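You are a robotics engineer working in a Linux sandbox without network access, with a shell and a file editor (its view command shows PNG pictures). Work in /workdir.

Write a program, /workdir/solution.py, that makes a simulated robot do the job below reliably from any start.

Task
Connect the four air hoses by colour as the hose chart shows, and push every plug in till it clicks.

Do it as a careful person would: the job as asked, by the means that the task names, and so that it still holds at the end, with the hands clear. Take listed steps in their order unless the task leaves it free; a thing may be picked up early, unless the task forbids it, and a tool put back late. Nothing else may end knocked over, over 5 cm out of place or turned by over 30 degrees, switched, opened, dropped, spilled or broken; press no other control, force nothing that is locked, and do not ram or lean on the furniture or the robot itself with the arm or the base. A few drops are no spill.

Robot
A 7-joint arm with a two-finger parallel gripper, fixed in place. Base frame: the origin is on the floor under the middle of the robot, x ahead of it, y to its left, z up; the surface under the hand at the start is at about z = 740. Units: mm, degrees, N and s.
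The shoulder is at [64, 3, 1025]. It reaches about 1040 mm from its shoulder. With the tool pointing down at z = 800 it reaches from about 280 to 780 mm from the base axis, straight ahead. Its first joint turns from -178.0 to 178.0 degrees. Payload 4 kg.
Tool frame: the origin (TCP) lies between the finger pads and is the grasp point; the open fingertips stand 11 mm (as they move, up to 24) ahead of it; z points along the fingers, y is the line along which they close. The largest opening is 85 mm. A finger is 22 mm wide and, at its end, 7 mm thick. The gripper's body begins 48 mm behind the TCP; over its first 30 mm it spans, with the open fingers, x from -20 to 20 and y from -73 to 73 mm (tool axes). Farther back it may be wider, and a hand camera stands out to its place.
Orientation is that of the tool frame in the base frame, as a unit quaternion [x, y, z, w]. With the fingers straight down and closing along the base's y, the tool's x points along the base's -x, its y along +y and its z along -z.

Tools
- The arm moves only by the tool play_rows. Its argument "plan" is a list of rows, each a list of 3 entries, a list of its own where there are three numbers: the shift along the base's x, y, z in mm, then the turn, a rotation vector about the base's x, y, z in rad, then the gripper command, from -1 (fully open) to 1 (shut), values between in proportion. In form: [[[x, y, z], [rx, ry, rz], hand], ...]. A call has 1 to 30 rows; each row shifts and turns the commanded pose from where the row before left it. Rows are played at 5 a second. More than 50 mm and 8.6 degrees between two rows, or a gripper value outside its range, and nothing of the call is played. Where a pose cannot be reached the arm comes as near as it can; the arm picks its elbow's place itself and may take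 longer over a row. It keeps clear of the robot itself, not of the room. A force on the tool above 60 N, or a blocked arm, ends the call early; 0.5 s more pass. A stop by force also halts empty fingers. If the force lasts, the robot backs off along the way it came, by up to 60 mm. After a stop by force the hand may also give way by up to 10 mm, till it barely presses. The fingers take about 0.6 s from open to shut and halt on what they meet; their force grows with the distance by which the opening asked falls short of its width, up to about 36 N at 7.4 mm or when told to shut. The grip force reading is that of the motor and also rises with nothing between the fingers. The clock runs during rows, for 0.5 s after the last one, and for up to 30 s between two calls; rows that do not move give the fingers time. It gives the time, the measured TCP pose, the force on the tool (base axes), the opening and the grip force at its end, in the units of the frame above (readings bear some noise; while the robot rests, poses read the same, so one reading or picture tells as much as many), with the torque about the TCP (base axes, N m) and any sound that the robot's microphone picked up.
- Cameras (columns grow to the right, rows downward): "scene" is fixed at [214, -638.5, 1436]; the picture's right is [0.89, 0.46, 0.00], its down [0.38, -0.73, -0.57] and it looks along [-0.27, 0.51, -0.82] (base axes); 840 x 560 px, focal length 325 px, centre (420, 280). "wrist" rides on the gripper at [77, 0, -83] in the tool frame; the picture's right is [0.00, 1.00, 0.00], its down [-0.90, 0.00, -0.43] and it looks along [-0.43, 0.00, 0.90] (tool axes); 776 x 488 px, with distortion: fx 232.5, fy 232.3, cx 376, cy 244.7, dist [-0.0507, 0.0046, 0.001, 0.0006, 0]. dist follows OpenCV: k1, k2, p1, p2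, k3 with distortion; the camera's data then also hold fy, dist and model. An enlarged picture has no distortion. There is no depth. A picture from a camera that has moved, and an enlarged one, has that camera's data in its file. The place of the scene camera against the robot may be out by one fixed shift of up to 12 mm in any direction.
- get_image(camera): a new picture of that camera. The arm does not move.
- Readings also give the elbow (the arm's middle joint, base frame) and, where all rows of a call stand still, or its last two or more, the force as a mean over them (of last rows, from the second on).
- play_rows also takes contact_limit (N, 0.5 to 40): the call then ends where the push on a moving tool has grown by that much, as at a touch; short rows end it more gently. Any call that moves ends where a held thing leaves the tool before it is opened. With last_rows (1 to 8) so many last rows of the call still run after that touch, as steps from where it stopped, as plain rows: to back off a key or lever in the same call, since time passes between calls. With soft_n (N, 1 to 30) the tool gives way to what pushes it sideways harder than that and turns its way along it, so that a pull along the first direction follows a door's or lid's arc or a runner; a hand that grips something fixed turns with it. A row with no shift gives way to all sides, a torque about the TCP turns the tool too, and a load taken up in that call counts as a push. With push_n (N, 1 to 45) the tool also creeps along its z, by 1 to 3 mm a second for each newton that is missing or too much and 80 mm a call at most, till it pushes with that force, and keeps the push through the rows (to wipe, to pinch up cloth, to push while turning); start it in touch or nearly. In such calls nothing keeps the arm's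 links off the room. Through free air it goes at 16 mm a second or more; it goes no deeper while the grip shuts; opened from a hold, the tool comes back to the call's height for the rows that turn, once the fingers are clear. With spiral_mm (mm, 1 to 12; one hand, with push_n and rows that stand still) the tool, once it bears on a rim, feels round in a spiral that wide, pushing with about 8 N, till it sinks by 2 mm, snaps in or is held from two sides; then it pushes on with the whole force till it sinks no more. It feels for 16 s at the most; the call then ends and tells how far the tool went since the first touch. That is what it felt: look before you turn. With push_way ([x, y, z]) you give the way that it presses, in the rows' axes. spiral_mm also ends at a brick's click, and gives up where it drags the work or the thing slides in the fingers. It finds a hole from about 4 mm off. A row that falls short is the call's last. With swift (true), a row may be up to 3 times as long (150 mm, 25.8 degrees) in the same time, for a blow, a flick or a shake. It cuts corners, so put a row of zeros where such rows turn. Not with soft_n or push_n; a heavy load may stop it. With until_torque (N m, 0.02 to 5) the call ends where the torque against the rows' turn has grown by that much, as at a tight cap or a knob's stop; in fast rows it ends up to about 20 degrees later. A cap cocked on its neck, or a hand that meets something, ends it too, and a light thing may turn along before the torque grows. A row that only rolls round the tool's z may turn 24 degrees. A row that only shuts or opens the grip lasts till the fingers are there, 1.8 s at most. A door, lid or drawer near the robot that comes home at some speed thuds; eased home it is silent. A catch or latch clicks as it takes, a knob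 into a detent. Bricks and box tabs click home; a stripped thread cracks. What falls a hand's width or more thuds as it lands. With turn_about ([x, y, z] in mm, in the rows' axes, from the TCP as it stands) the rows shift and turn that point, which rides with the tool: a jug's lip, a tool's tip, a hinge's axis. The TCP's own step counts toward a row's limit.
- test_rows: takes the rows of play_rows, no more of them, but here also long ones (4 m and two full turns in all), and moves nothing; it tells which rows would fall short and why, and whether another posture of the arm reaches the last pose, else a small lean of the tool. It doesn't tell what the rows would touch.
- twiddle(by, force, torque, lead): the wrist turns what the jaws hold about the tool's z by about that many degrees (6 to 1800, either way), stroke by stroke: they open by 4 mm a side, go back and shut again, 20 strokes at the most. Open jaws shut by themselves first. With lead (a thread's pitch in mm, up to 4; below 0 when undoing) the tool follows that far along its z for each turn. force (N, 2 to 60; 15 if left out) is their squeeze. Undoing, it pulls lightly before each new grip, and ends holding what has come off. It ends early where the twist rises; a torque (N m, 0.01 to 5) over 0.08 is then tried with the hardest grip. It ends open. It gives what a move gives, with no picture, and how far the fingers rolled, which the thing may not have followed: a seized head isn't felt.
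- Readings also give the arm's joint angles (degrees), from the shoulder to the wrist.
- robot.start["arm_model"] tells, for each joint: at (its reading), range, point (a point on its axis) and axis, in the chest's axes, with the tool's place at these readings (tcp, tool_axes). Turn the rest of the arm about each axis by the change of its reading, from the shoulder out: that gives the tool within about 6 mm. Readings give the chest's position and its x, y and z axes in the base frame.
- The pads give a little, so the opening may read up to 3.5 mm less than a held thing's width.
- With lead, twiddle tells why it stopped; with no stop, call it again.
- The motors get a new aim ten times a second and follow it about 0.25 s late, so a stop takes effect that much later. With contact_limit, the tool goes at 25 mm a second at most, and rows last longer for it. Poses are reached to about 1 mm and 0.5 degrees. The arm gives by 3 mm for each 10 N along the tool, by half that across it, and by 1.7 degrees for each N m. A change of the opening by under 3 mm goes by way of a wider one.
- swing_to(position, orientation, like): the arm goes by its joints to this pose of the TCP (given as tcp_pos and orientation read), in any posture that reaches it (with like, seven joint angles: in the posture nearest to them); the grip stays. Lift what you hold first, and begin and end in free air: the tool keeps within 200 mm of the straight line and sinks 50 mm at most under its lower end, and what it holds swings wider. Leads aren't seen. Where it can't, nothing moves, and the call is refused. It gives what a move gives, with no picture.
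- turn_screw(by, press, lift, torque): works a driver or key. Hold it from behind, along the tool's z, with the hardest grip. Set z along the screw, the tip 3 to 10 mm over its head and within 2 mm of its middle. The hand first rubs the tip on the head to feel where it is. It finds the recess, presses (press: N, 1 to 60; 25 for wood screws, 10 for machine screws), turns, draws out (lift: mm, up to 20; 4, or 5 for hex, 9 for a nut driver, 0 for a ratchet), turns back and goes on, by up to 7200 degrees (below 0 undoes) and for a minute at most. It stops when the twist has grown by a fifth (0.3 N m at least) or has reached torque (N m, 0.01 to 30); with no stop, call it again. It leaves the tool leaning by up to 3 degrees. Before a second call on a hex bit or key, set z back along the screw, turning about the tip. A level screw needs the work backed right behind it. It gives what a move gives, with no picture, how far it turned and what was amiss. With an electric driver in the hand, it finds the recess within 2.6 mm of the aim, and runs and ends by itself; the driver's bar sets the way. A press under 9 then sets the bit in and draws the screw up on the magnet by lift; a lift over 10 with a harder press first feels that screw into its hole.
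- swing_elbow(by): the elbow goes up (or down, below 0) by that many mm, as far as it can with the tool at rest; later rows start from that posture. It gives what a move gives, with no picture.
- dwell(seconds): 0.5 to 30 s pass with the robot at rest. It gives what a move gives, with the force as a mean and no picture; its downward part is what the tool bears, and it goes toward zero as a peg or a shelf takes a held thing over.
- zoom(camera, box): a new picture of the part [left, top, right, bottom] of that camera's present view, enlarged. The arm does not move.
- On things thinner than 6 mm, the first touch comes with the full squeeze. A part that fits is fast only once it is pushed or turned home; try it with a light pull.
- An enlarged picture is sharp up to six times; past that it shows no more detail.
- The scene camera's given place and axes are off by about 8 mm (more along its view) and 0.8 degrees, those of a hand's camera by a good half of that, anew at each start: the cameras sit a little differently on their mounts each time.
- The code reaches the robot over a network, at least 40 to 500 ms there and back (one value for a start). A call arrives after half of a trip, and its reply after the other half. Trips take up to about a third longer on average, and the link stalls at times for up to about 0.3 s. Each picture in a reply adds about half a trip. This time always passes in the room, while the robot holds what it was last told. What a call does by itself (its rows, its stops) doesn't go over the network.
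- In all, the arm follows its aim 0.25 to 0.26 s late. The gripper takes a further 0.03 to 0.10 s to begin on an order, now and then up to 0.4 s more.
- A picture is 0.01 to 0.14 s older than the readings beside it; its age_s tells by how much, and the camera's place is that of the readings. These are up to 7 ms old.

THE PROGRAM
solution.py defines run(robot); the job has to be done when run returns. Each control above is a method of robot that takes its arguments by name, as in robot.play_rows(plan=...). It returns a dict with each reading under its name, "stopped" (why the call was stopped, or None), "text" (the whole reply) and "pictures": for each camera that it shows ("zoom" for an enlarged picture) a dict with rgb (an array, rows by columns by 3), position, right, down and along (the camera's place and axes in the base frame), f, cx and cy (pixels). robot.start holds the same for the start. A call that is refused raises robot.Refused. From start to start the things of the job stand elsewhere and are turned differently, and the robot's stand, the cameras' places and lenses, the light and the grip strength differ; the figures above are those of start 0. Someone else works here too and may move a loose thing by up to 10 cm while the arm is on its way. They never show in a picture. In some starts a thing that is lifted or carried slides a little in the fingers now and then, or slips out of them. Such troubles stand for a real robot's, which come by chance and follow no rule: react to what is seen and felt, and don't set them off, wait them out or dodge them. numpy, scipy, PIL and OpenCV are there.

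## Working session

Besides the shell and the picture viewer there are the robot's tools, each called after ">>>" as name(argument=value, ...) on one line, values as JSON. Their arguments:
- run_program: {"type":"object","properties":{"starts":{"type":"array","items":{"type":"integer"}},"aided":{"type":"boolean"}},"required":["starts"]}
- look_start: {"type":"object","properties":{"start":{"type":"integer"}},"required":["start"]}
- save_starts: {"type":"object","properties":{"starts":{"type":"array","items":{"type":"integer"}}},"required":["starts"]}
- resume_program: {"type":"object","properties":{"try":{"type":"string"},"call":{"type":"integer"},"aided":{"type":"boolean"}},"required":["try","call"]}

Start 0 reads:
time_s: 0.0
tcp_pos: [456.4, -8.9, 1055.2]
orientation: [0.001, 1.0, 0.0, 0.001]
contact_force: [-1.0, -0.3, -0.5]
wrist_torque: [-0.01, -0.03, 0.03]
width: 84.8
gripper_force: 0.0
joint angles: [124.5, -42.0, 82.3, 92.3, 41.6, 93.4, 138.1]
elbow: [225.0, -222.0, 1340.4]
chest position: [-0.0, 0.1, 1025.0]
chest axes: [[1.0, -0.0002, 0.0], [0.0002, 1.0, 0.0], [0.0, 0.0, 1.0]]
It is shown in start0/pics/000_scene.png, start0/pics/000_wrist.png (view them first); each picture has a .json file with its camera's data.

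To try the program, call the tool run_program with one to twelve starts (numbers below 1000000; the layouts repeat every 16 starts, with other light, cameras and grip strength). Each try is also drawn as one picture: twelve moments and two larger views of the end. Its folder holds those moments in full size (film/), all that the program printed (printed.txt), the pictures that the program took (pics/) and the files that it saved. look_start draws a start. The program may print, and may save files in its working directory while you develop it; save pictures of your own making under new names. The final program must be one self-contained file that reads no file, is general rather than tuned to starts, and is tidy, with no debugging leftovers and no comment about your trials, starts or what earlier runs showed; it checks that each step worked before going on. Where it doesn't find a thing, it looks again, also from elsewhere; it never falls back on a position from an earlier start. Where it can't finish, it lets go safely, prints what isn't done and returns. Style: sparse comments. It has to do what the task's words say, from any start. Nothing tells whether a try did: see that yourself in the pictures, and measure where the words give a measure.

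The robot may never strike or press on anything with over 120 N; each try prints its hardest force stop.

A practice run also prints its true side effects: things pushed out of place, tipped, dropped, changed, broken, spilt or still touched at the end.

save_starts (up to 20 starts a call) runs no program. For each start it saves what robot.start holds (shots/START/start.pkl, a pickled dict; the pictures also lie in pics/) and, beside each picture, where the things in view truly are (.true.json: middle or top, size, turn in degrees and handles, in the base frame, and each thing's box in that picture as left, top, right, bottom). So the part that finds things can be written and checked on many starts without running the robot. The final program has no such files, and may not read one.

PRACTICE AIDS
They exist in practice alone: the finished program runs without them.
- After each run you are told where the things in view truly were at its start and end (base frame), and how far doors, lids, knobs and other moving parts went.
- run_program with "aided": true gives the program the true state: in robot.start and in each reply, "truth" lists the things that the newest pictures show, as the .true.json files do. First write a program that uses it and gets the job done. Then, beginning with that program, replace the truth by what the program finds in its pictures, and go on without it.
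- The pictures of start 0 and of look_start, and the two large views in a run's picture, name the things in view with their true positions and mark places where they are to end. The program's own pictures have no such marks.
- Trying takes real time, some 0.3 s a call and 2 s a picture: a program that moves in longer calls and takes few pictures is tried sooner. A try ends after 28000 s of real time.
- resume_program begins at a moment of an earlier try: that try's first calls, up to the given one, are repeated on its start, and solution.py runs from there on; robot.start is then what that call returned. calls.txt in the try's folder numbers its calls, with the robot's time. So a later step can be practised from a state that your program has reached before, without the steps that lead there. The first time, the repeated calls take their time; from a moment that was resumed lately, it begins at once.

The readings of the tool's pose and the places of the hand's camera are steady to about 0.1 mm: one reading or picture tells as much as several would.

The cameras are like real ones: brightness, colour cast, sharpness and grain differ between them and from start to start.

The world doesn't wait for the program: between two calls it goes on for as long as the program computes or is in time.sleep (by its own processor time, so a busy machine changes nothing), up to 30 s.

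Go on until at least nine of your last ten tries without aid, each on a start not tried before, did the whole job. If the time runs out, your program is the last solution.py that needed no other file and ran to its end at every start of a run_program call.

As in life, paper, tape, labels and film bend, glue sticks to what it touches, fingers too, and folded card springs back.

```bash
cd /workdir; ls -laR . | head -50; cat start0/pics/*.json; nproc; free -g
```

```text
.:
total 16
drwxr-xr-x  4 agent agent 4096 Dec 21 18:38 .
drwxr-xr-x 22 root  root  4096 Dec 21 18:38 ..
drwxr-xr-x  2 agent agent 4096 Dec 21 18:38 pics
drwxr-xr-x  3 agent agent 4096 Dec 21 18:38 start0

./pics:
total 8
drwxr-xr-x 2 agent agent 4096 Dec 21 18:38 .
drwxr-xr-x 4 agent agent 4096 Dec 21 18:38 ..

./start0:
total 12
drwxr-xr-x 3 agent agent 4096 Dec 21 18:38 .
drwxr-xr-x 4 agent agent 4096 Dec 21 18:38 ..
drwxr-xr-x 2 agent agent 4096 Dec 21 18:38 pics

./start0/pics:
total 1224
drwxr-xr-x 2 agent agent   4096 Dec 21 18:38 .
drwxr-xr-x 3 agent agent   4096 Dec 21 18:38 ..
-rw-r--r-- 1 agent agent    196 Jan  1  1970 000_scene.json
-rw-r--r-- 1 agent agent 725591 Jan  1  1970 000_scene.png
-rw-r--r-- 1 agent agent    270 Jan  1  1970 000_wrist.json
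-rw-r--r-- 1 agent agent 507254 Jan  1  1970 000_wrist.png
{"position": [214.0, -638.5, 1436.0], "right": [0.8859, 0.4638, 0.0], "down": [0.3801, -0.7259, -0.5732], "along": [-0.2659, 0.5078, -0.8194], "f": 324.6, "cx": 420.0, "cy": 280.0, "age_s": 0.093}{"position": [378.9, -9.3, 1139.6], "right": [0.0011, 1.0, 0.0004], "down": [0.9027, -0.0012, 0.4303], "along": [0.4303, -0.0002, -0.9027], "f": 232.5, "cx": 376.0, "cy": 244.7, "fy": 232.3, "dist": [-0.0507, 0.0046, 0.001, 0.0006, 0], "model": "radial", "age_s": 0.089}2
               total        used        free      shared  buff/cache   available
Mem:               3           0           3           0           0           3
Swap:              0           0           0
```

View /workdir/start0/pics/000_scene.png

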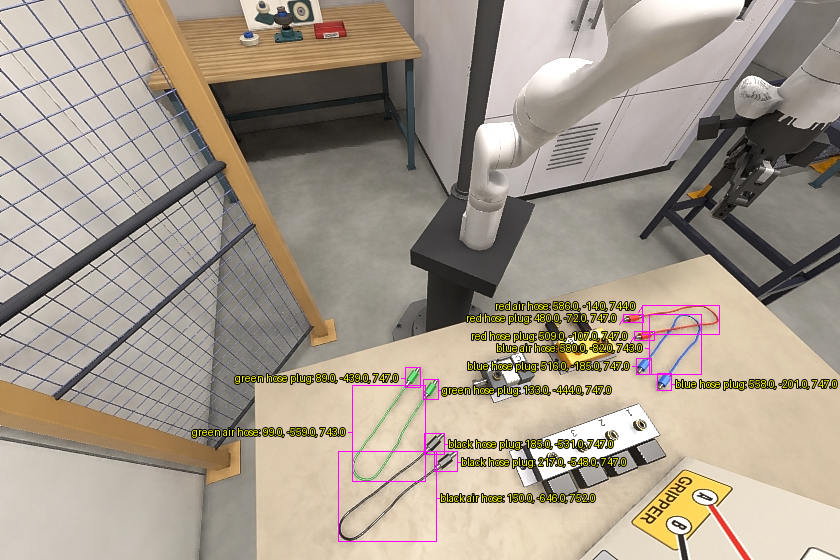

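View /workdir/start0/pics/000_wrist.png

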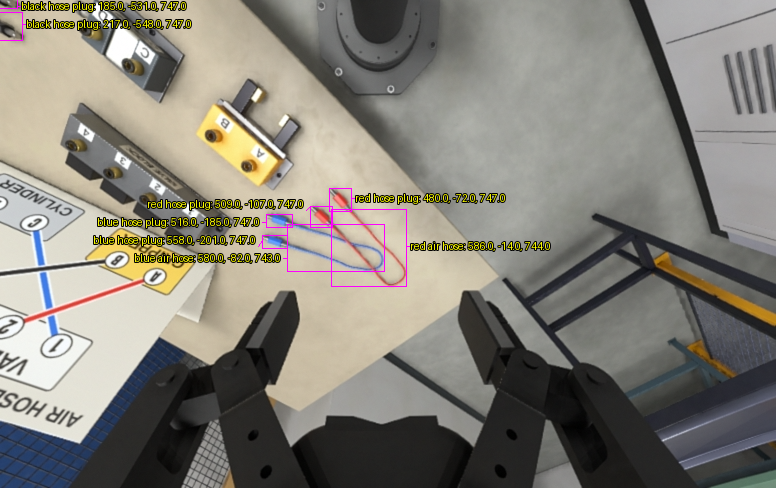

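>>> save_starts(starts=[0,1,2,3,4,5,6,7,8,9,10,11,12,13,14,15])

```text
shots/0: start.pkl, pics/000_scene.true.json, pics/000_wrist.true.json
shots/1: start.pkl, pics/000_scene.true.json, pics/000_wrist.true.json
shots/2: start.pkl, pics/000_scene.true.json, pics/000_wrist.true.json
shots/3: start.pkl, pics/000_scene.true.json, pics/000_wrist.true.json
shots/4: start.pkl, pics/000_scene.true.json, pics/000_wrist.true.json
shots/5: start.pkl, pics/000_scene.true.json, pics/000_wrist.true.json
shots/6: start.pkl, pics/000_scene.true.json, pics/000_wrist.true.json
shots/7: start.pkl, pics/000_scene.true.json, pics/000_wrist.true.json
shots/8: start.pkl, pics/000_scene.true.json, pics/000_wrist.true.json
shots/9: start.pkl, pics/000_scene.true.json, pics/000_wrist.true.json
shots/10: start.pkl, pics/000_scene.true.json, pics/000_wrist.true.json
shots/11: start.pkl, pics/000_scene.true.json, pics/000_wrist.true.json
shots/12: start.pkl, pics/000_scene.true.json, pics/000_wrist.true.json
shots/13: start.pkl, pics/000_scene.true.json, pics/000_wrist.true.json
shots/14: start.pkl, pics/000_scene.true.json, pics/000_wrist.true.json
shots/15: start.pkl, pics/000_scene.true.json, pics/000_wrist.true.json
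```

>>> look_start(start=1)

```text
time_s: 0.0
tcp_pos: [-75.8, -453.3, 1034.7]
orientation: [0.0, 1.0, 0.0, 0.001]
contact_force: [0.1, 0.1, 0.9]
wrist_torque: [-0.03, -0.02, 0.0]
width: 85.2
gripper_force: 0.0
joint angles: [-97.1, 23.3, 15.0, 79.5, -6.1, 77.9, -67.8]
elbow: [33.9, -164.8, 1411.6]
chest position: [-0.1, -0.0, 1024.7]
chest axes: [[1.0, -0.0002, 0.0], [0.0002, 1.0, 0.0], [0.0, 0.0, 1.0]]
pictures: runs/002_start1/pics/000_scene.png, runs/002_start1/pics/000_wrist.png
```

```bash
cd /workdir; ls -R shots/0 runs; cat shots/0/pics/000_scene.true.json; echo; cat shots/0/pics/000_wrist.true.json; python3 -c "
import pickle
d=pickle.load(open('shots/0/start.pkl','rb'))
for k,v in d.items():
    if k!='pictures': print(k,v)
for c,p in d['pictures'].items():
    print(c,{k:(v if k!='rgb' else v.shape) for k,v in p.items()})
"; python3 -V; pip list 2>/dev/null
```

```text
runs:
002_start1

runs/002_start1:
pics

runs/002_start1/pics:
000_scene.json
000_scene.png
000_wrist.json
000_wrist.png

shots/0:
pics
start.pkl

shots/0/pics:
000_scene.json
000_scene.png
000_scene.true.json
000_wrist.json
000_wrist.png
000_wrist.true.json
{"time_s": 0.0, "things": [{"name": "blue air hose", "centre": [580.0, -82.0, 743.0], "corners": [[590.0, -1.0, 742.0], [524.0, -165.0, 747.0], [566.0, -181.0, 747.0], [620.0, -9.0, 742.0]], "top_z": 747.0, "box": [649, 314, 701, 374]}, {"name": "blue hose plug", "centre": [516.0, -185.0, 747.0], "size": [14.0, 16.0, 46.0], "yaw": 56.0, "tilt": 90, "foot_top_z": [740.0, 754.0], "box": [636, 358, 651, 374]}, {"name": "blue hose plug", "centre": [558.0, -201.0, 747.0], "size": [14.0, 16.0, 46.0], "yaw": 77.0, "tilt": 90, "foot_top_z": [740.0, 754.0], "box": [657, 373, 671, 390]}, {"name": "red air hose", "centre": [586.0, -14.0, 744.0],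 "corners": [[496.0, -59.0, 747.0], [525.0, -93.0, 747.0], [661.0, 21.0, 744.0], [635.0, 48.0, 742.0]], "top_z": 747.0, "box": [642, 305, 719, 334]}, {"name": "red hose plug", "centre": [480.0, -72.0, 747.0], "size": [14.0, 16.0, 46.0], "yaw": 113.0, "tilt": 90, "foot_top_z": [740.0, 754.0], "box": [623, 314, 643, 322]}, {"name": "red hose plug", "centre": [509.0, -107.0, 747.0], "size": [14.0, 16.0, 46.0], "yaw": -156.0, "tilt": 90, "foot_top_z": [740.0, 754.0], "box": [634, 331, 654, 340]}, {"name": "green air hose", "centre": [99.0, -559.0, 743.0], "corners": [[86.0, -460.0, 747.0], [72.0, -636.0, 742.0], [108.0, -639.0, 742.0], [131.0, -465.0, 747.0]], "top_z": 747.0, "box": [352, 385, 425, 481]}, {"name": "green hose plug", "centre": [89.0, -439.0, 747.0], "size": [14.0, 16.0, 46.0], "yaw": 92.0, "tilt": 90, "foot_top_z": [740.0, 754.0], "box": [405, 367, 420, 387]}, {"name": "green hose plug", "centre": [133.0, -444.0, 747.0], "size": [14.0, 16.0, 46.0], "yaw": 29.0, "tilt": 90, "foot_top_z": [740.0, 754.0], "box": [423, 379, 438, 399]}, {"name": "black air hose", "centre": [150.0, -646.0, 752.0], "corners": [[178.0, -551.0, 747.0], [106.0, -714.0, 771.0], [125.0, -723.0, 751.0], [207.0, -566.0, 747.0]], "top_z": 775.0, "box": [338, 451, 436, 541]}, {"name": "black hose plug", "centre": [185.0, -531.0, 747.0], "size": [14.0, 16.0, 46.0], "yaw": 160.0, "tilt": 90, "foot_top_z": [737.0, 757.0], "box": [424, 433, 444, 454]}, {"name": "black hose plug", "centre": [217.0, -548.0, 747.0], "size": [14.0, 16.0, 46.0], "yaw": 151.0, "tilt": 90, "foot_top_z": [737.0, 757.0], "box": [434, 451, 457, 471]}]}
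{"time_s": 0.0, "things": [{"name": "blue air hose", "centre": [580.0, -82.0, 743.0], "corners": [[590.0, -1.0, 742.0], [524.0, -165.0, 747.0], [566.0, -181.0, 747.0], [620.0, -9.0, 742.0]], "top_z": 747.0, "box": [287, 224, 384, 271]}, {"name": "blue hose plug", "centre": [516.0, -185.0, 747.0], "size": [14.0, 16.0, 46.0], "yaw": 56.0, "tilt": 90, "foot_top_z": [740.0, 754.0], "box": [266, 214, 292, 227]}, {"name": "blue hose plug", "centre": [558.0, -201.0, 747.0], "size": [14.0, 16.0, 46.0], "yaw": 77.0, "tilt": 90, "foot_top_z": [740.0, 754.0], "box": [262, 235, 287, 248]}, {"name": "red air hose", "centre": [586.0, -14.0, 744.0], "corners": [[496.0, -59.0, 747.0], [525.0, -93.0, 747.0], [661.0, 21.0, 744.0], [635.0, 48.0, 742.0]], "top_z": 747.0, "box": [331, 209, 406, 286]}, {"name": "red hose plug", "centre": [480.0, -72.0, 747.0], "size": [14.0, 16.0, 46.0], "yaw": 113.0, "tilt": 90, "foot_top_z": [740.0, 754.0], "box": [329, 188, 351, 211]}, {"name": "red hose plug", "centre": [509.0, -107.0, 747.0], "size": [14.0, 16.0, 46.0], "yaw": -156.0, "tilt": 90, "foot_top_z": [740.0, 754.0], "box": [310, 206, 332, 227]}, {"name": "green air hose", "centre": [99.0, -559.0, 743.0], "corners": [[86.0, -460.0, 747.0], [72.0, -636.0, 742.0], [108.0, -639.0, 742.0], [131.0, -465.0, 747.0]], "top_z": 747.0}, {"name": "green hose plug", "centre": [89.0, -439.0, 747.0], "size": [14.0, 16.0, 46.0], "yaw": 92.0, "tilt": 90, "foot_top_z": [740.0, 754.0]}, {"name": "green hose plug", "centre": [133.0, -444.0, 747.0], "size": [14.0, 16.0, 46.0], "yaw": 29.0, "tilt": 90, "foot_top_z": [740.0, 754.0]}, {"name": "black air hose", "centre": [150.0, -646.0, 752.0], "corners": [[178.0, -551.0, 747.0], [106.0, -714.0, 771.0], [125.0, -723.0, 751.0], [207.0, -566.0, 747.0]], "top_z": 775.0},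 {"name": "black hose plug", "centre": [185.0, -531.0, 747.0], "size": [14.0, 16.0, 46.0], "yaw": 160.0, "tilt": 90, "foot_top_z": [737.0, 757.0], "box": [-18, -4, 17, 8]}, {"name": "black hose plug", "centre": [217.0, -548.0, 747.0], "size": [14.0, 16.0, 46.0], "yaw": 151.0, "tilt": 90, "foot_top_z": [737.0, 757.0], "box": [-22, 12, 22, 40]}]}stopped None
text time_s: 0.0
tcp_pos: [456.4, -8.9, 1055.2]
orientation: [0.001, 1.0, 0.0, 0.001]
contact_force: [-1.0, -0.3, -0.5]
wrist_torque: [-0.01, -0.03, 0.03]
width: 84.8
gripper_force: 0.0
joint angles: [124.5, -42.0, 82.3, 92.3, 41.6, 93.4, 138.1]
elbow: [225.0, -222.0, 1340.4]
chest position: [-0.0, 0.1, 1025.0]
chest axes: [[1.0, -0.0002, 0.0], [0.0002, 1.0, 0.0], [0.0, 0.0, 1.0]]
time_s 0.0
tcp_pos [456.4, -8.9, 1055.2]
orientation [0.001, 1.0, 0.0, 0.001]
contact_force [-1.0, -0.3, -0.5]
wrist_torque [-0.01, -0.03, 0.03]
width 84.8
gripper_force 0.0
joint angles [124.5, -42.0, 82.3, 92.3, 41.6, 93.4, 138.1]
elbow [225.0, -222.0, 1340.4]
chest position [-0.0, 0.1, 1025.0]
chest axes [[1.0, -0.0002, 0.0], [0.0002, 1.0, 0.0], [0.0, 0.0, 1.0]]
arm_model {'at': [124.54, -41.96, 82.31, 92.28, 41.62, 93.36, 138.13], 'range': [[-175.0, 175.0], [-126.0, 126.0], [-175.0, 175.0], [2.0, 145.0], [-175.0, 175.0], [-117.0, 117.0], [-175.0, 175.0]], 'point': [[60.0, 0.0, -128.4], [64.4, 3.0, 0.0], [149.4, -109.2, 156.4], [225.8, -221.7, 317.1], [377.6, -79.7, 333.8], [456.3, -9.1, 340.1], [456.4, -8.9, 172.7]], 'axis': [[0.0, 0.0, 1.0], [-0.8237, -0.567, 0.0], [-0.3791, 0.5508, -0.7436], [-0.528, 0.5311, 0.6626], [-0.7442, -0.6652, -0.0599], [-0.6664, 0.7456, -0.0005], [-0.0012, -0.0004, 1.0]], 'slides': [False, False, False, False, False, False, False], 'tcp': [456.6, -8.8, 30.6], 'tool_axes': [[-1.0, 0.0013, -0.0012], [0.0013, 1.0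, 0.0004], [0.0012, 0.0004, -1.0]]}
scene {'position': array([ 214. , -638.5, 1436. ]), 'right': array([0.8859, 0.4638, 0.    ]), 'down': array([ 0.3801, -0.7259, -0.5732]), 'along': array([-0.2659,  0.5078, -0.8194]), 'f': 324.6, 'cx': 420.0, 'cy': 280.0, 'age_s': 0.093, 'rgb': (560, 840, 3)}
wrist {'position': array([ 378.9,   -9.3, 1139.6]), 'right': array([1.1e-03, 1.0e+00, 4.0e-04]), 'down': array([ 0.9027, -0.0012,  0.4303]), 'along': array([ 4.303e-01, -2.000e-04, -9.027e-01]), 'f': 232.5, 'cx': 376.0, 'cy': 244.7, 'fy': 232.3, 'dist': array([-0.0507,  0.0046,  0.001 ,  0.0006,  0.    ]), 'model': 'radial', 'age_s': 0.089, 'rgb': (488, 776, 3)}
Python 3.13.15
```

View /workdir/runs/002_start1/pics/000_scene.png

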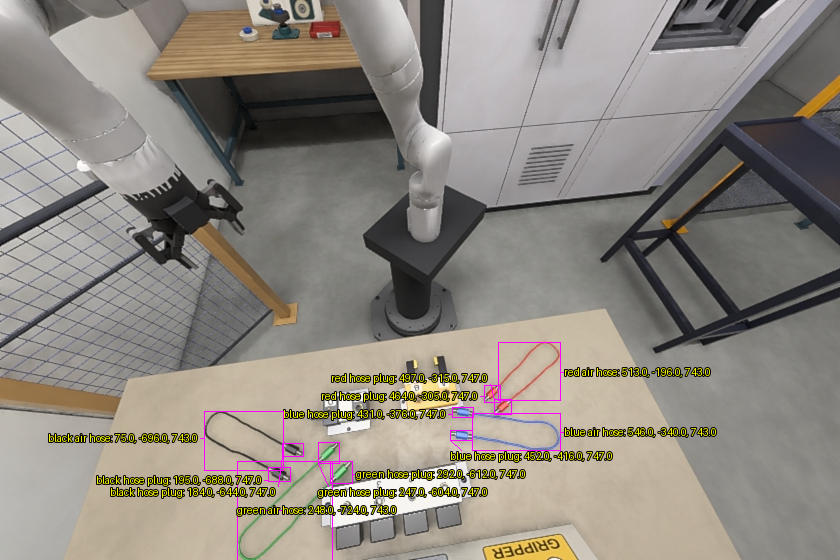

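View /workdir/runs/002_start1/pics/000_wrist.png

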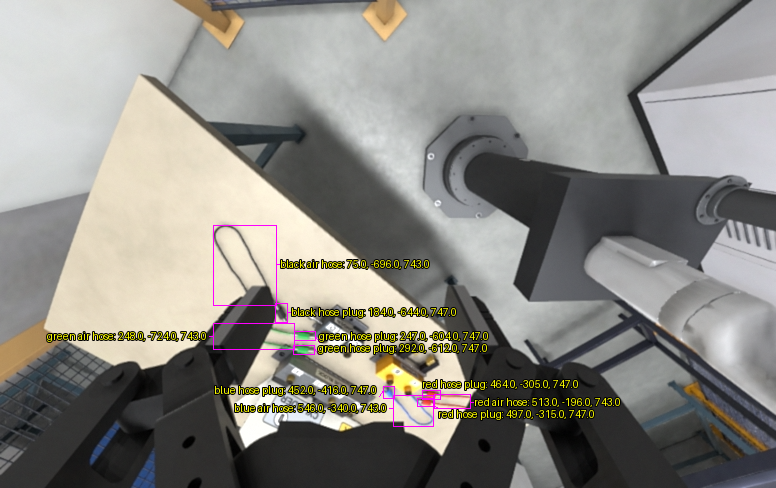

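```bash
cd /workdir; mkdir -p dev; cat > dev/mont.py <<'E'
import pickle,numpy as np,cv2
for cam in ['scene','wrist']:
  for g in range(4):
    ims=[]
    for s in range(4*g,4*g+4):
        d=pickle.load(open(f'shots/{s}/start.pkl','rb'))
        im=d['pictures'][cam]['rgb'][:,:,::-1].copy()
        cv2.putText(im,str(s),(10,30),0,1,(0,0,255),2)
        ims.append(im)
        if cam=='scene': print(s,d['tcp_pos'],d['orientation'],d['joint angles'],d['pictures'][cam]['position'],d['pictures'][cam]['along'],d['pictures'][cam]['f'],d['pictures']['wrist']['f'],d['pictures']['wrist']['dist'], d['chest position'])
    cv2.imwrite(f'dev/m_{cam}{g}.png',np.vstack([np.hstack(ims[:2]),np.hstack(ims[2:])]))
E
python3 dev/mont.py; python3 -c "
import cv2,scipy,numpy,PIL;print(cv2.__version__,scipy.__version__,numpy.__version__,PIL.__version__)"; python3 -c "import matplotlib"; which gcc g++
```

```text
0 [456.4, -8.9, 1055.2] [0.001, 1.0, 0.0, 0.001] [124.5, -42.0, 82.3, 92.3, 41.6, 93.4, 138.1] [ 214.  -638.5 1436. ] [-0.2659  0.5078 -0.8194] 324.6 232.5 [-0.0507  0.0046  0.001   0.0006  0.    ] [-0.0, 0.1, 1025.0]
1 [-75.8, -453.3, 1034.7] [0.0, 1.0, 0.0, 0.001] [-97.1, 23.3, 15.0, 79.5, -6.1, 77.9, -67.8] [ 393.2 -491.  1434.9] [-0.3004  0.4    -0.8659] 281.5 232.5 [-0.0507  0.0046  0.001   0.0006  0.    ] [-0.1, -0.0, 1024.7]
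2 [279.0, -421.2, 1009.1] [0.0, 1.0, 0.0, 0.0] [-61.6, 24.3, 1.6, 82.3, -0.7, 73.5, -116.7] [ 394.3 -639.6 1275.3] [-0.2533  0.4645 -0.8486] 362.5 232.5 [-0.0507  0.0046  0.001   0.0006  0.    ] [-0.0, 0.0, 1024.7]
3 [439.9, -133.9, 1047.1] [0.0, 1.0, 0.0, 0.0] [4.5, 14.2, 31.1, 91.6, -7.5, 76.3, -152.4] [  48.6 -638.1 1435.3] [-0.0618  0.5309 -0.8452] 281.5 232.5 [-0.0507  0.0046  0.001   0.0006  0.    ] [0.1, 0.1, 1024.8]
4 [299.3, -308.0, 1004.9] [0.0, 1.0, 0.0, 0.0] [-52.2, 13.7, 0.1, 98.7, 0.0, 67.7, -127.6] [  58.1 -651.8 1433.5] [ 0.3629 -0.0777 -0.9286] 360.4 232.5 [-0.0507  0.0046  0.001   0.0006  0.    ] [0.1, 0.1, 1024.8]
5 [514.7, -115.1, 1005.6] [0.0, 1.0, 0.0, 0.0] [13.9, 27.4, 44.2, 85.0, -19.4, 75.4, -147.9] [ 233.  -494.7 1436.8] [ 0.5804  0.2361 -0.7794] 365.7 232.5 [-0.0507  0.0046  0.001   0.0006  0.    ] [-0.1, 0.2, 1024.9]
6 [121.4, -443.5, 1018.9] [0.0, 1.0, 0.0, 0.0] [-81.8, 20.4, 0.7, 86.4, -0.3, 73.2, -97.5] [ 402.3 -641.5 1433.6] [ 0.0998  0.3755 -0.9214] 287.8 232.5 [-0.0507  0.0046  0.001   0.0006  0.    ] [0.2, 0.0, 1024.7]
7 [335.5, -289.3, 1093.9] [0.0, 1.0, 0.0, 0.0] [-45.1, 11.8, 1.9, 84.2, -0.4, 83.9, -133.0] [ 393.3  481.  1284.4] [-0.2984 -0.8465 -0.4409] 381.7 232.5 [-0.0507  0.0046  0.001   0.0006  0.    ] [-0.0, 0.2, 1024.9]
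8 [272.8, -370.3, 995.1] [0.0, 1.0, 0.0, 0.0] [-60.2, 18.8, 0.1, 93.3, 0.0, 67.8, -119.7] [ 404.  -645.9 1432.6] [ 0.1784  0.1827 -0.9669] 348.9 232.5 [-0.0507  0.0046  0.001   0.0006  0.    ] [-0.1, -0.2, 1024.8]
9 [518.0, -164.3, 1010.7] [0.0, 1.0, 0.0, 0.0] [4.7, 28.8, 40.0, 80.6, -18.5, 77.2, -144.1] [  62.1 -502.5 1435.5] [ 0.5348 -0.1104 -0.8378] 281.5 232.5 [-0.0507  0.0046  0.001   0.0006  0.    ] [0.1, -0.1, 1024.8]
10 [109.9, -446.3, 1005.7] [0.0, 1.0, 0.0, 0.0] [-83.8, 21.2, 0.0, 87.8, 0.0, 71.1, -96.2] [ 395.9  628.5 1289. ] [-0.1827 -0.954  -0.2379] 345.1 232.5 [-0.0507  0.0046  0.001   0.0006  0.    ] [0.0, 0.1, 1024.8]
11 [188.0, -419.7, 1007.5] [0.0, 1.0, 0.0, 0.0] [-72.9, 19.7, 0.5, 89.6, -0.2, 70.7, -106.6] [ 395.  -642.5 1273.7] [-0.2243  0.3319 -0.9163] 300.5 232.5 [-0.0507  0.0046  0.001   0.0006  0.    ] [0.1, 0.1, 1024.6]
12 [331.4, -318.7, 1062.3] [0.0, 1.0, 0.0, 0.0] [-49.7, 15.1, 0.0, 85.7, 0.0, 79.1, -130.2] [ 397.8  479.7 1284.7] [-0.0986 -0.8999 -0.4247] 326.6 232.5 [-0.0507  0.0046  0.001   0.0006  0.    ] [0.1, 0.0, 1024.7]
13 [186.9, -419.9, 1036.7] [0.0, 1.0, 0.0, 0.0] [-72.9, 18.6, 0.6, 85.7, -0.2, 75.7, -106.5] [ 217.5 -639.2 1434.7] [-0.1104  0.4773 -0.8718] 281.5 232.5 [-0.0507  0.0046  0.001   0.0006  0.    ] [-0.0, 0.2, 1025.0]
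14 [9.6, -375.7, 1075.7] [0.001, 1.0, -0.001, 0.0] [-97.9, 9.5, 0.0, 90.6, 0.0, 79.9, -82.3] [ 404.3  481.1 1443. ] [ 0.192  -0.8415 -0.505 ] 344.9 232.5 [-0.0507  0.0046  0.001   0.0006  0.    ] [-0.1, 0.0, 1024.8]
15 [458.8, -29.2, 1042.0] [0.0, 1.0, 0.0, 0.0] [124.7, -50.8, 74.8, 93.5, 49.3, 99.4, 132.8] [  52.  -640.3 1274.1] [ 0.0866  0.43   -0.8987] 281.5 232.5 [-0.0507  0.0046  0.001   0.0006  0.    ] [0.1, -0.0, 1024.7]
4.12.0 1.16.1 2.3.5 12.3.0Traceback (most recent call last):
  File "<string>", line 1, in <module>
    import matplotlib
ModuleNotFoundError: No module named 'matplotlib'
which: no gcc in (/usr/local/sbin:/usr/local/bin:/usr/sbin:/usr/bin:/sbin:/bin)
which: no g++ in (/usr/local/sbin:/usr/local/bin:/usr/sbin:/usr/bin:/sbin:/bin)
```

View /workdir/dev/m_scene0.png

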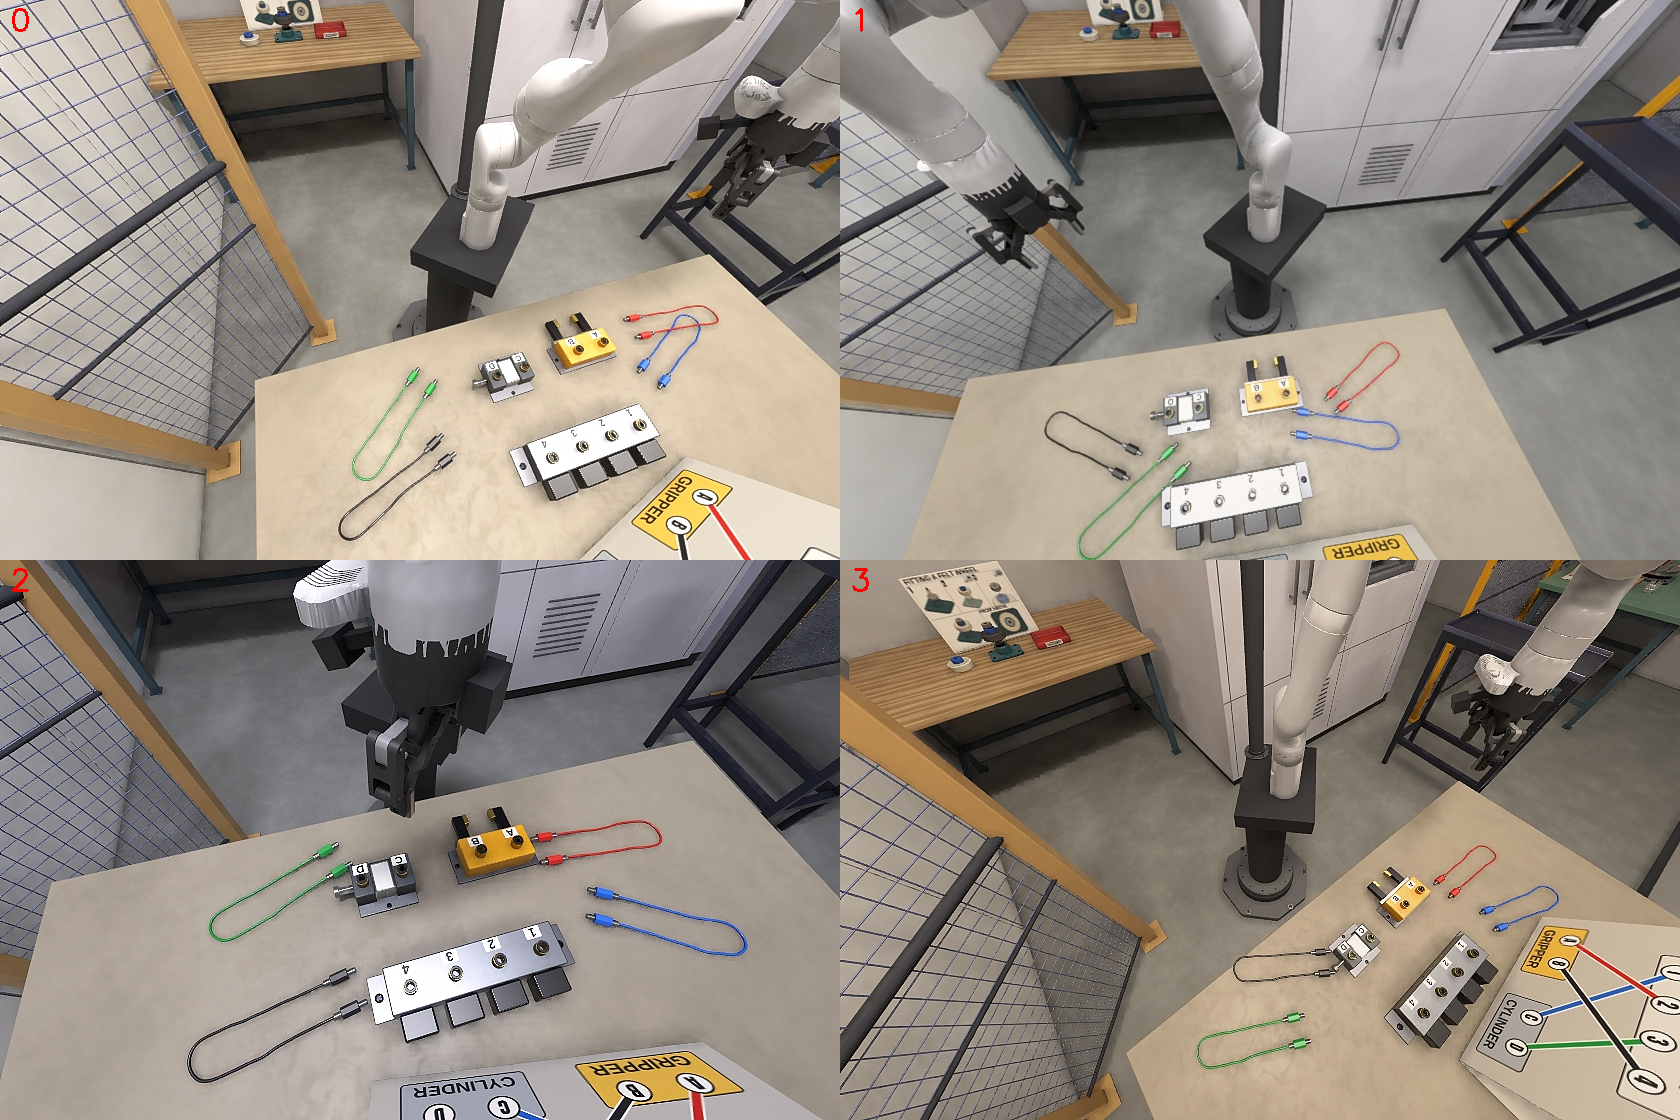

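View /workdir/dev/m_scene1.png

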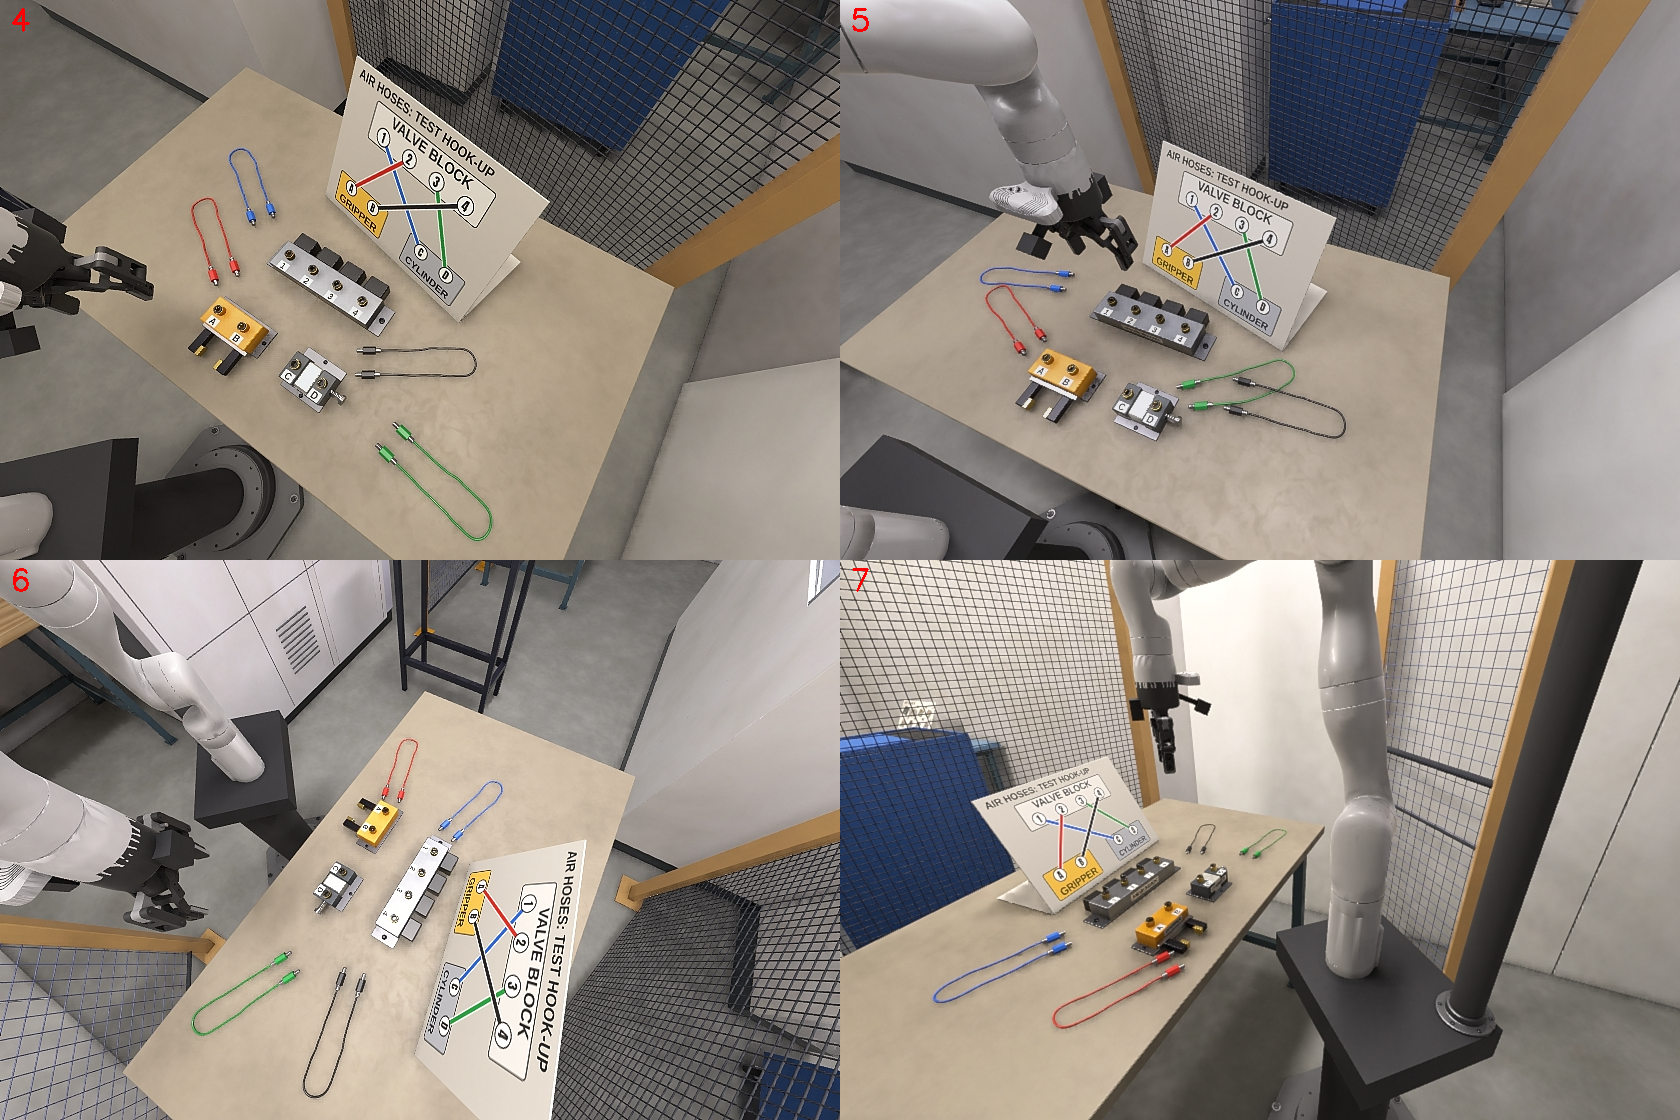

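View /workdir/dev/m_scene2.png

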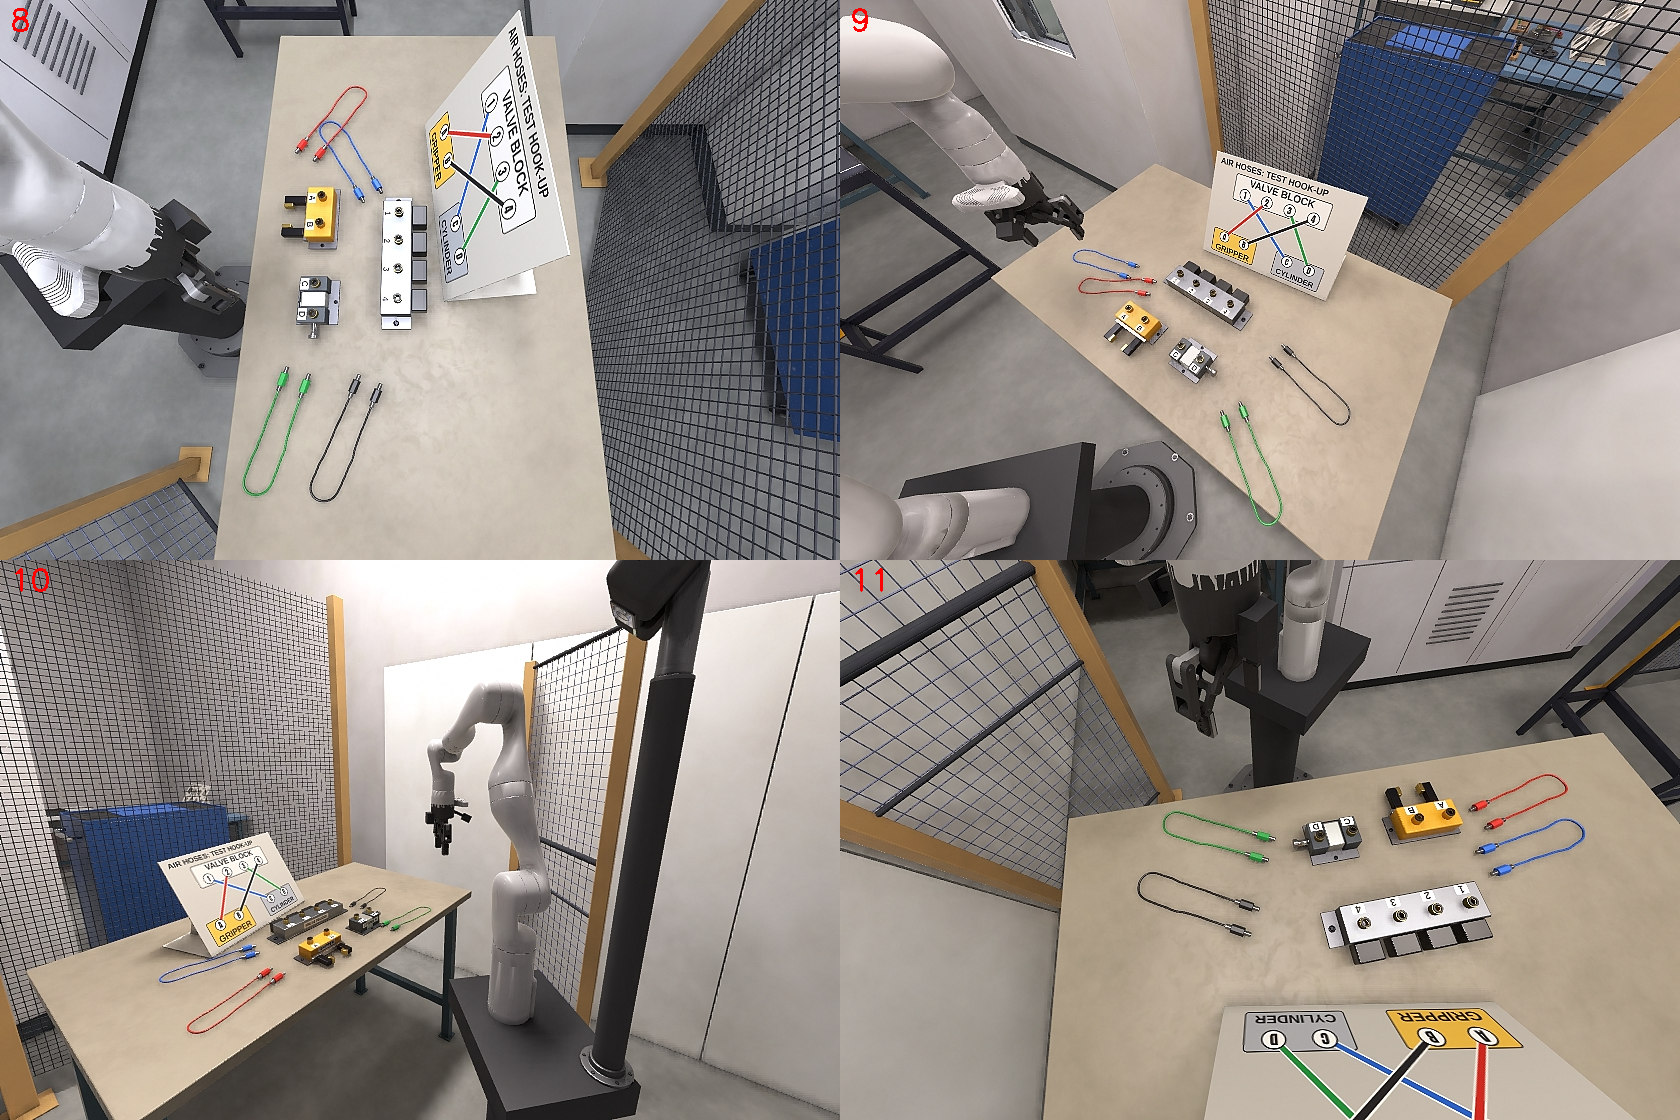

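View /workdir/dev/m_scene3.png

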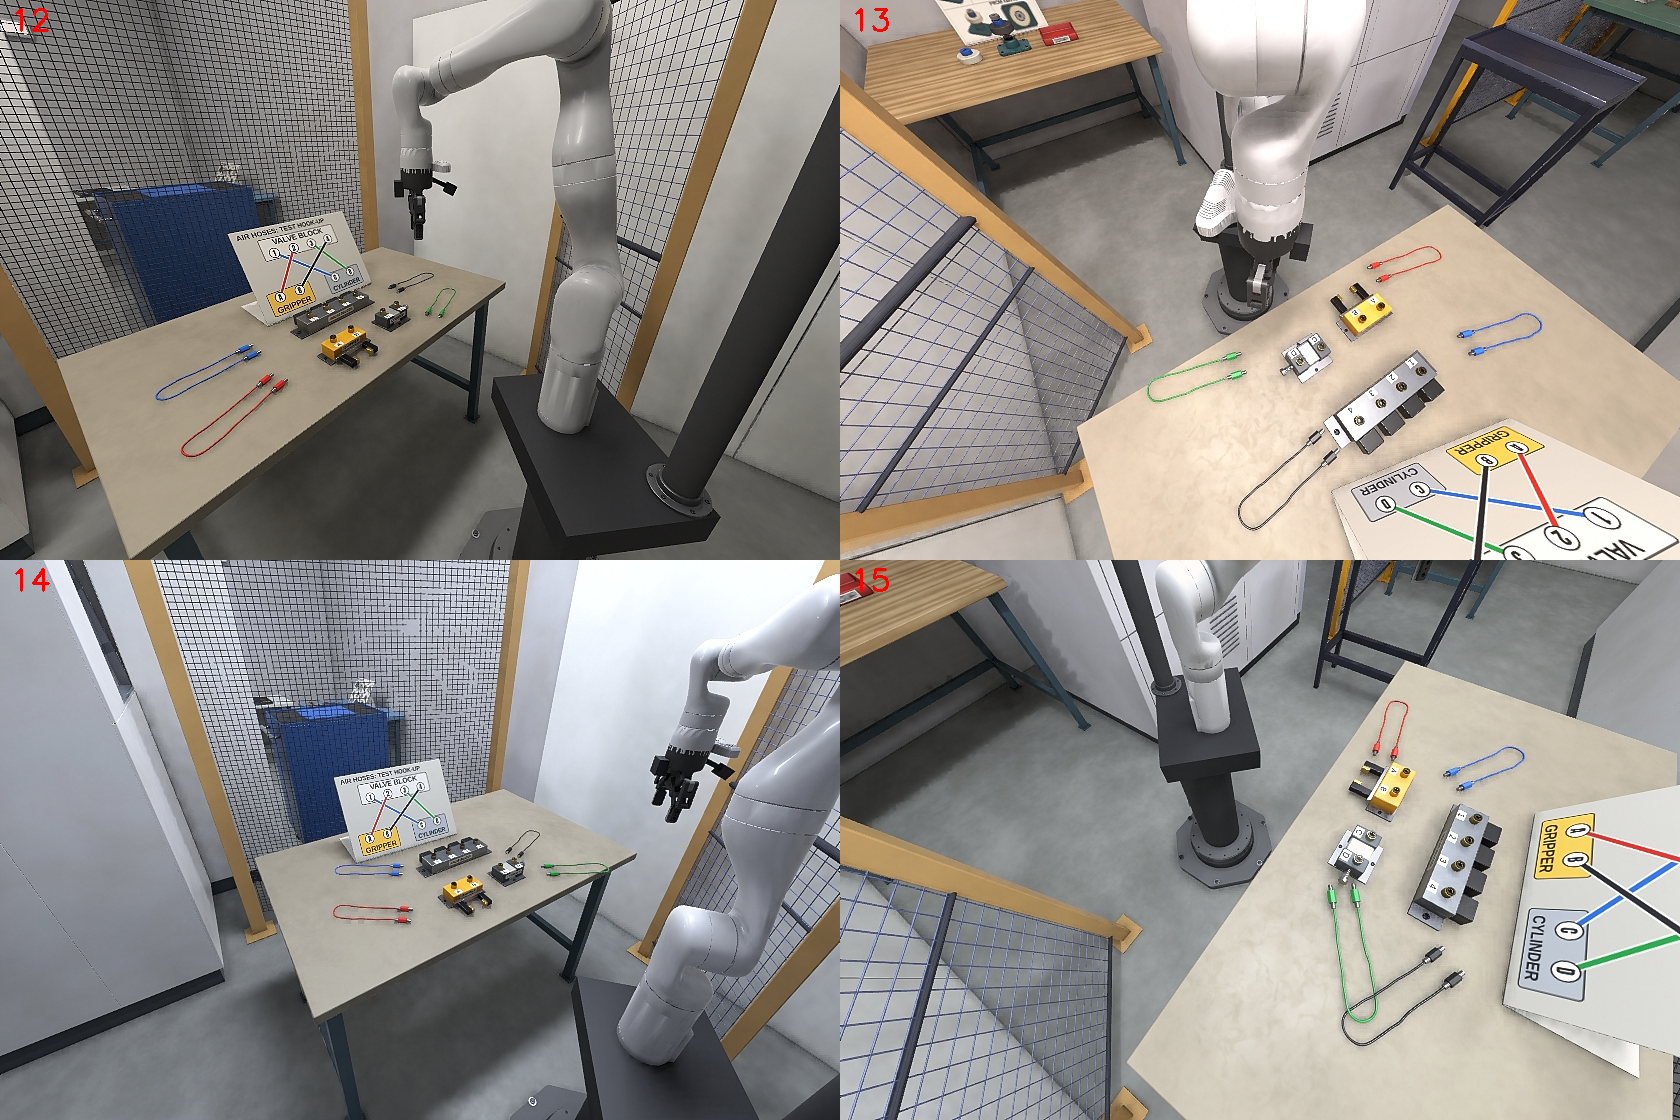

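```bash
cd /workdir; cat > solution.py <<'E'
import numpy as np, pickle, time
from scipy.spatial.transform import Rotation as Rot
def frame(z,x):
    z=np.array(z,float);z/=np.linalg.norm(z);x=np.array(x,float);x-=z*(x@z);x/=np.linalg.norm(x)
    return np.column_stack([x,np.cross(z,x),z])
def run(robot):
    st=[robot.start]
    print(robot.start.get('truth'))
    def go(p,R,g=-1):
        r=st[0]; p0=np.array(r['tcp_pos']); R0=Rot.from_quat(r['orientation'])
        d=np.array(p)-p0; w=(Rot.from_matrix(R)*R0.inv()).as_rotvec()
        n=int(max(np.linalg.norm(d)/40,np.linalg.norm(w)/0.14))+1
        while n>0:
            k=min(n,30)
            r=robot.play_rows(plan=[[list(d/n),list(w/n),g]]*k)
            d=d*(n-k)/n;w=w*(n-k)/n;n-=k
        print(r['text'],list(r['pictures']),[k for k in r])
        st[0]=r
    out={}
    def snap(name,box=None,cam='wrist'):
        t=time.time()
        r=robot.get_image(camera=cam) if box is None else robot.zoom(camera=cam,box=box)
        print(name,r['text'],time.time()-t,{c:{k:(v if k!='rgb' else v.shape) for k,v in p.items()} for c,p in r['pictures'].items()})
        out[name]=r
    rad=np.array([0.72,-0.69,0])
    go([330,-330,1000],frame([0,0,-1],-rad))
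    snap('a')
    snap('a2',[188,60,588,360])
    go([330,-330,880],frame([0,0,-1],-rad))
    snap('b')
    snap('b2',[276,150,476,300])
    go([520,-170,820],frame([0,0,-1],-rad))
    snap('c')
    snap('c2',[276,130,476,280])
    snap('s',[640,60,840,260],'scene')
    pickle.dump(out,open('out.pkl','wb'))
E
```

```text
(no output)
```

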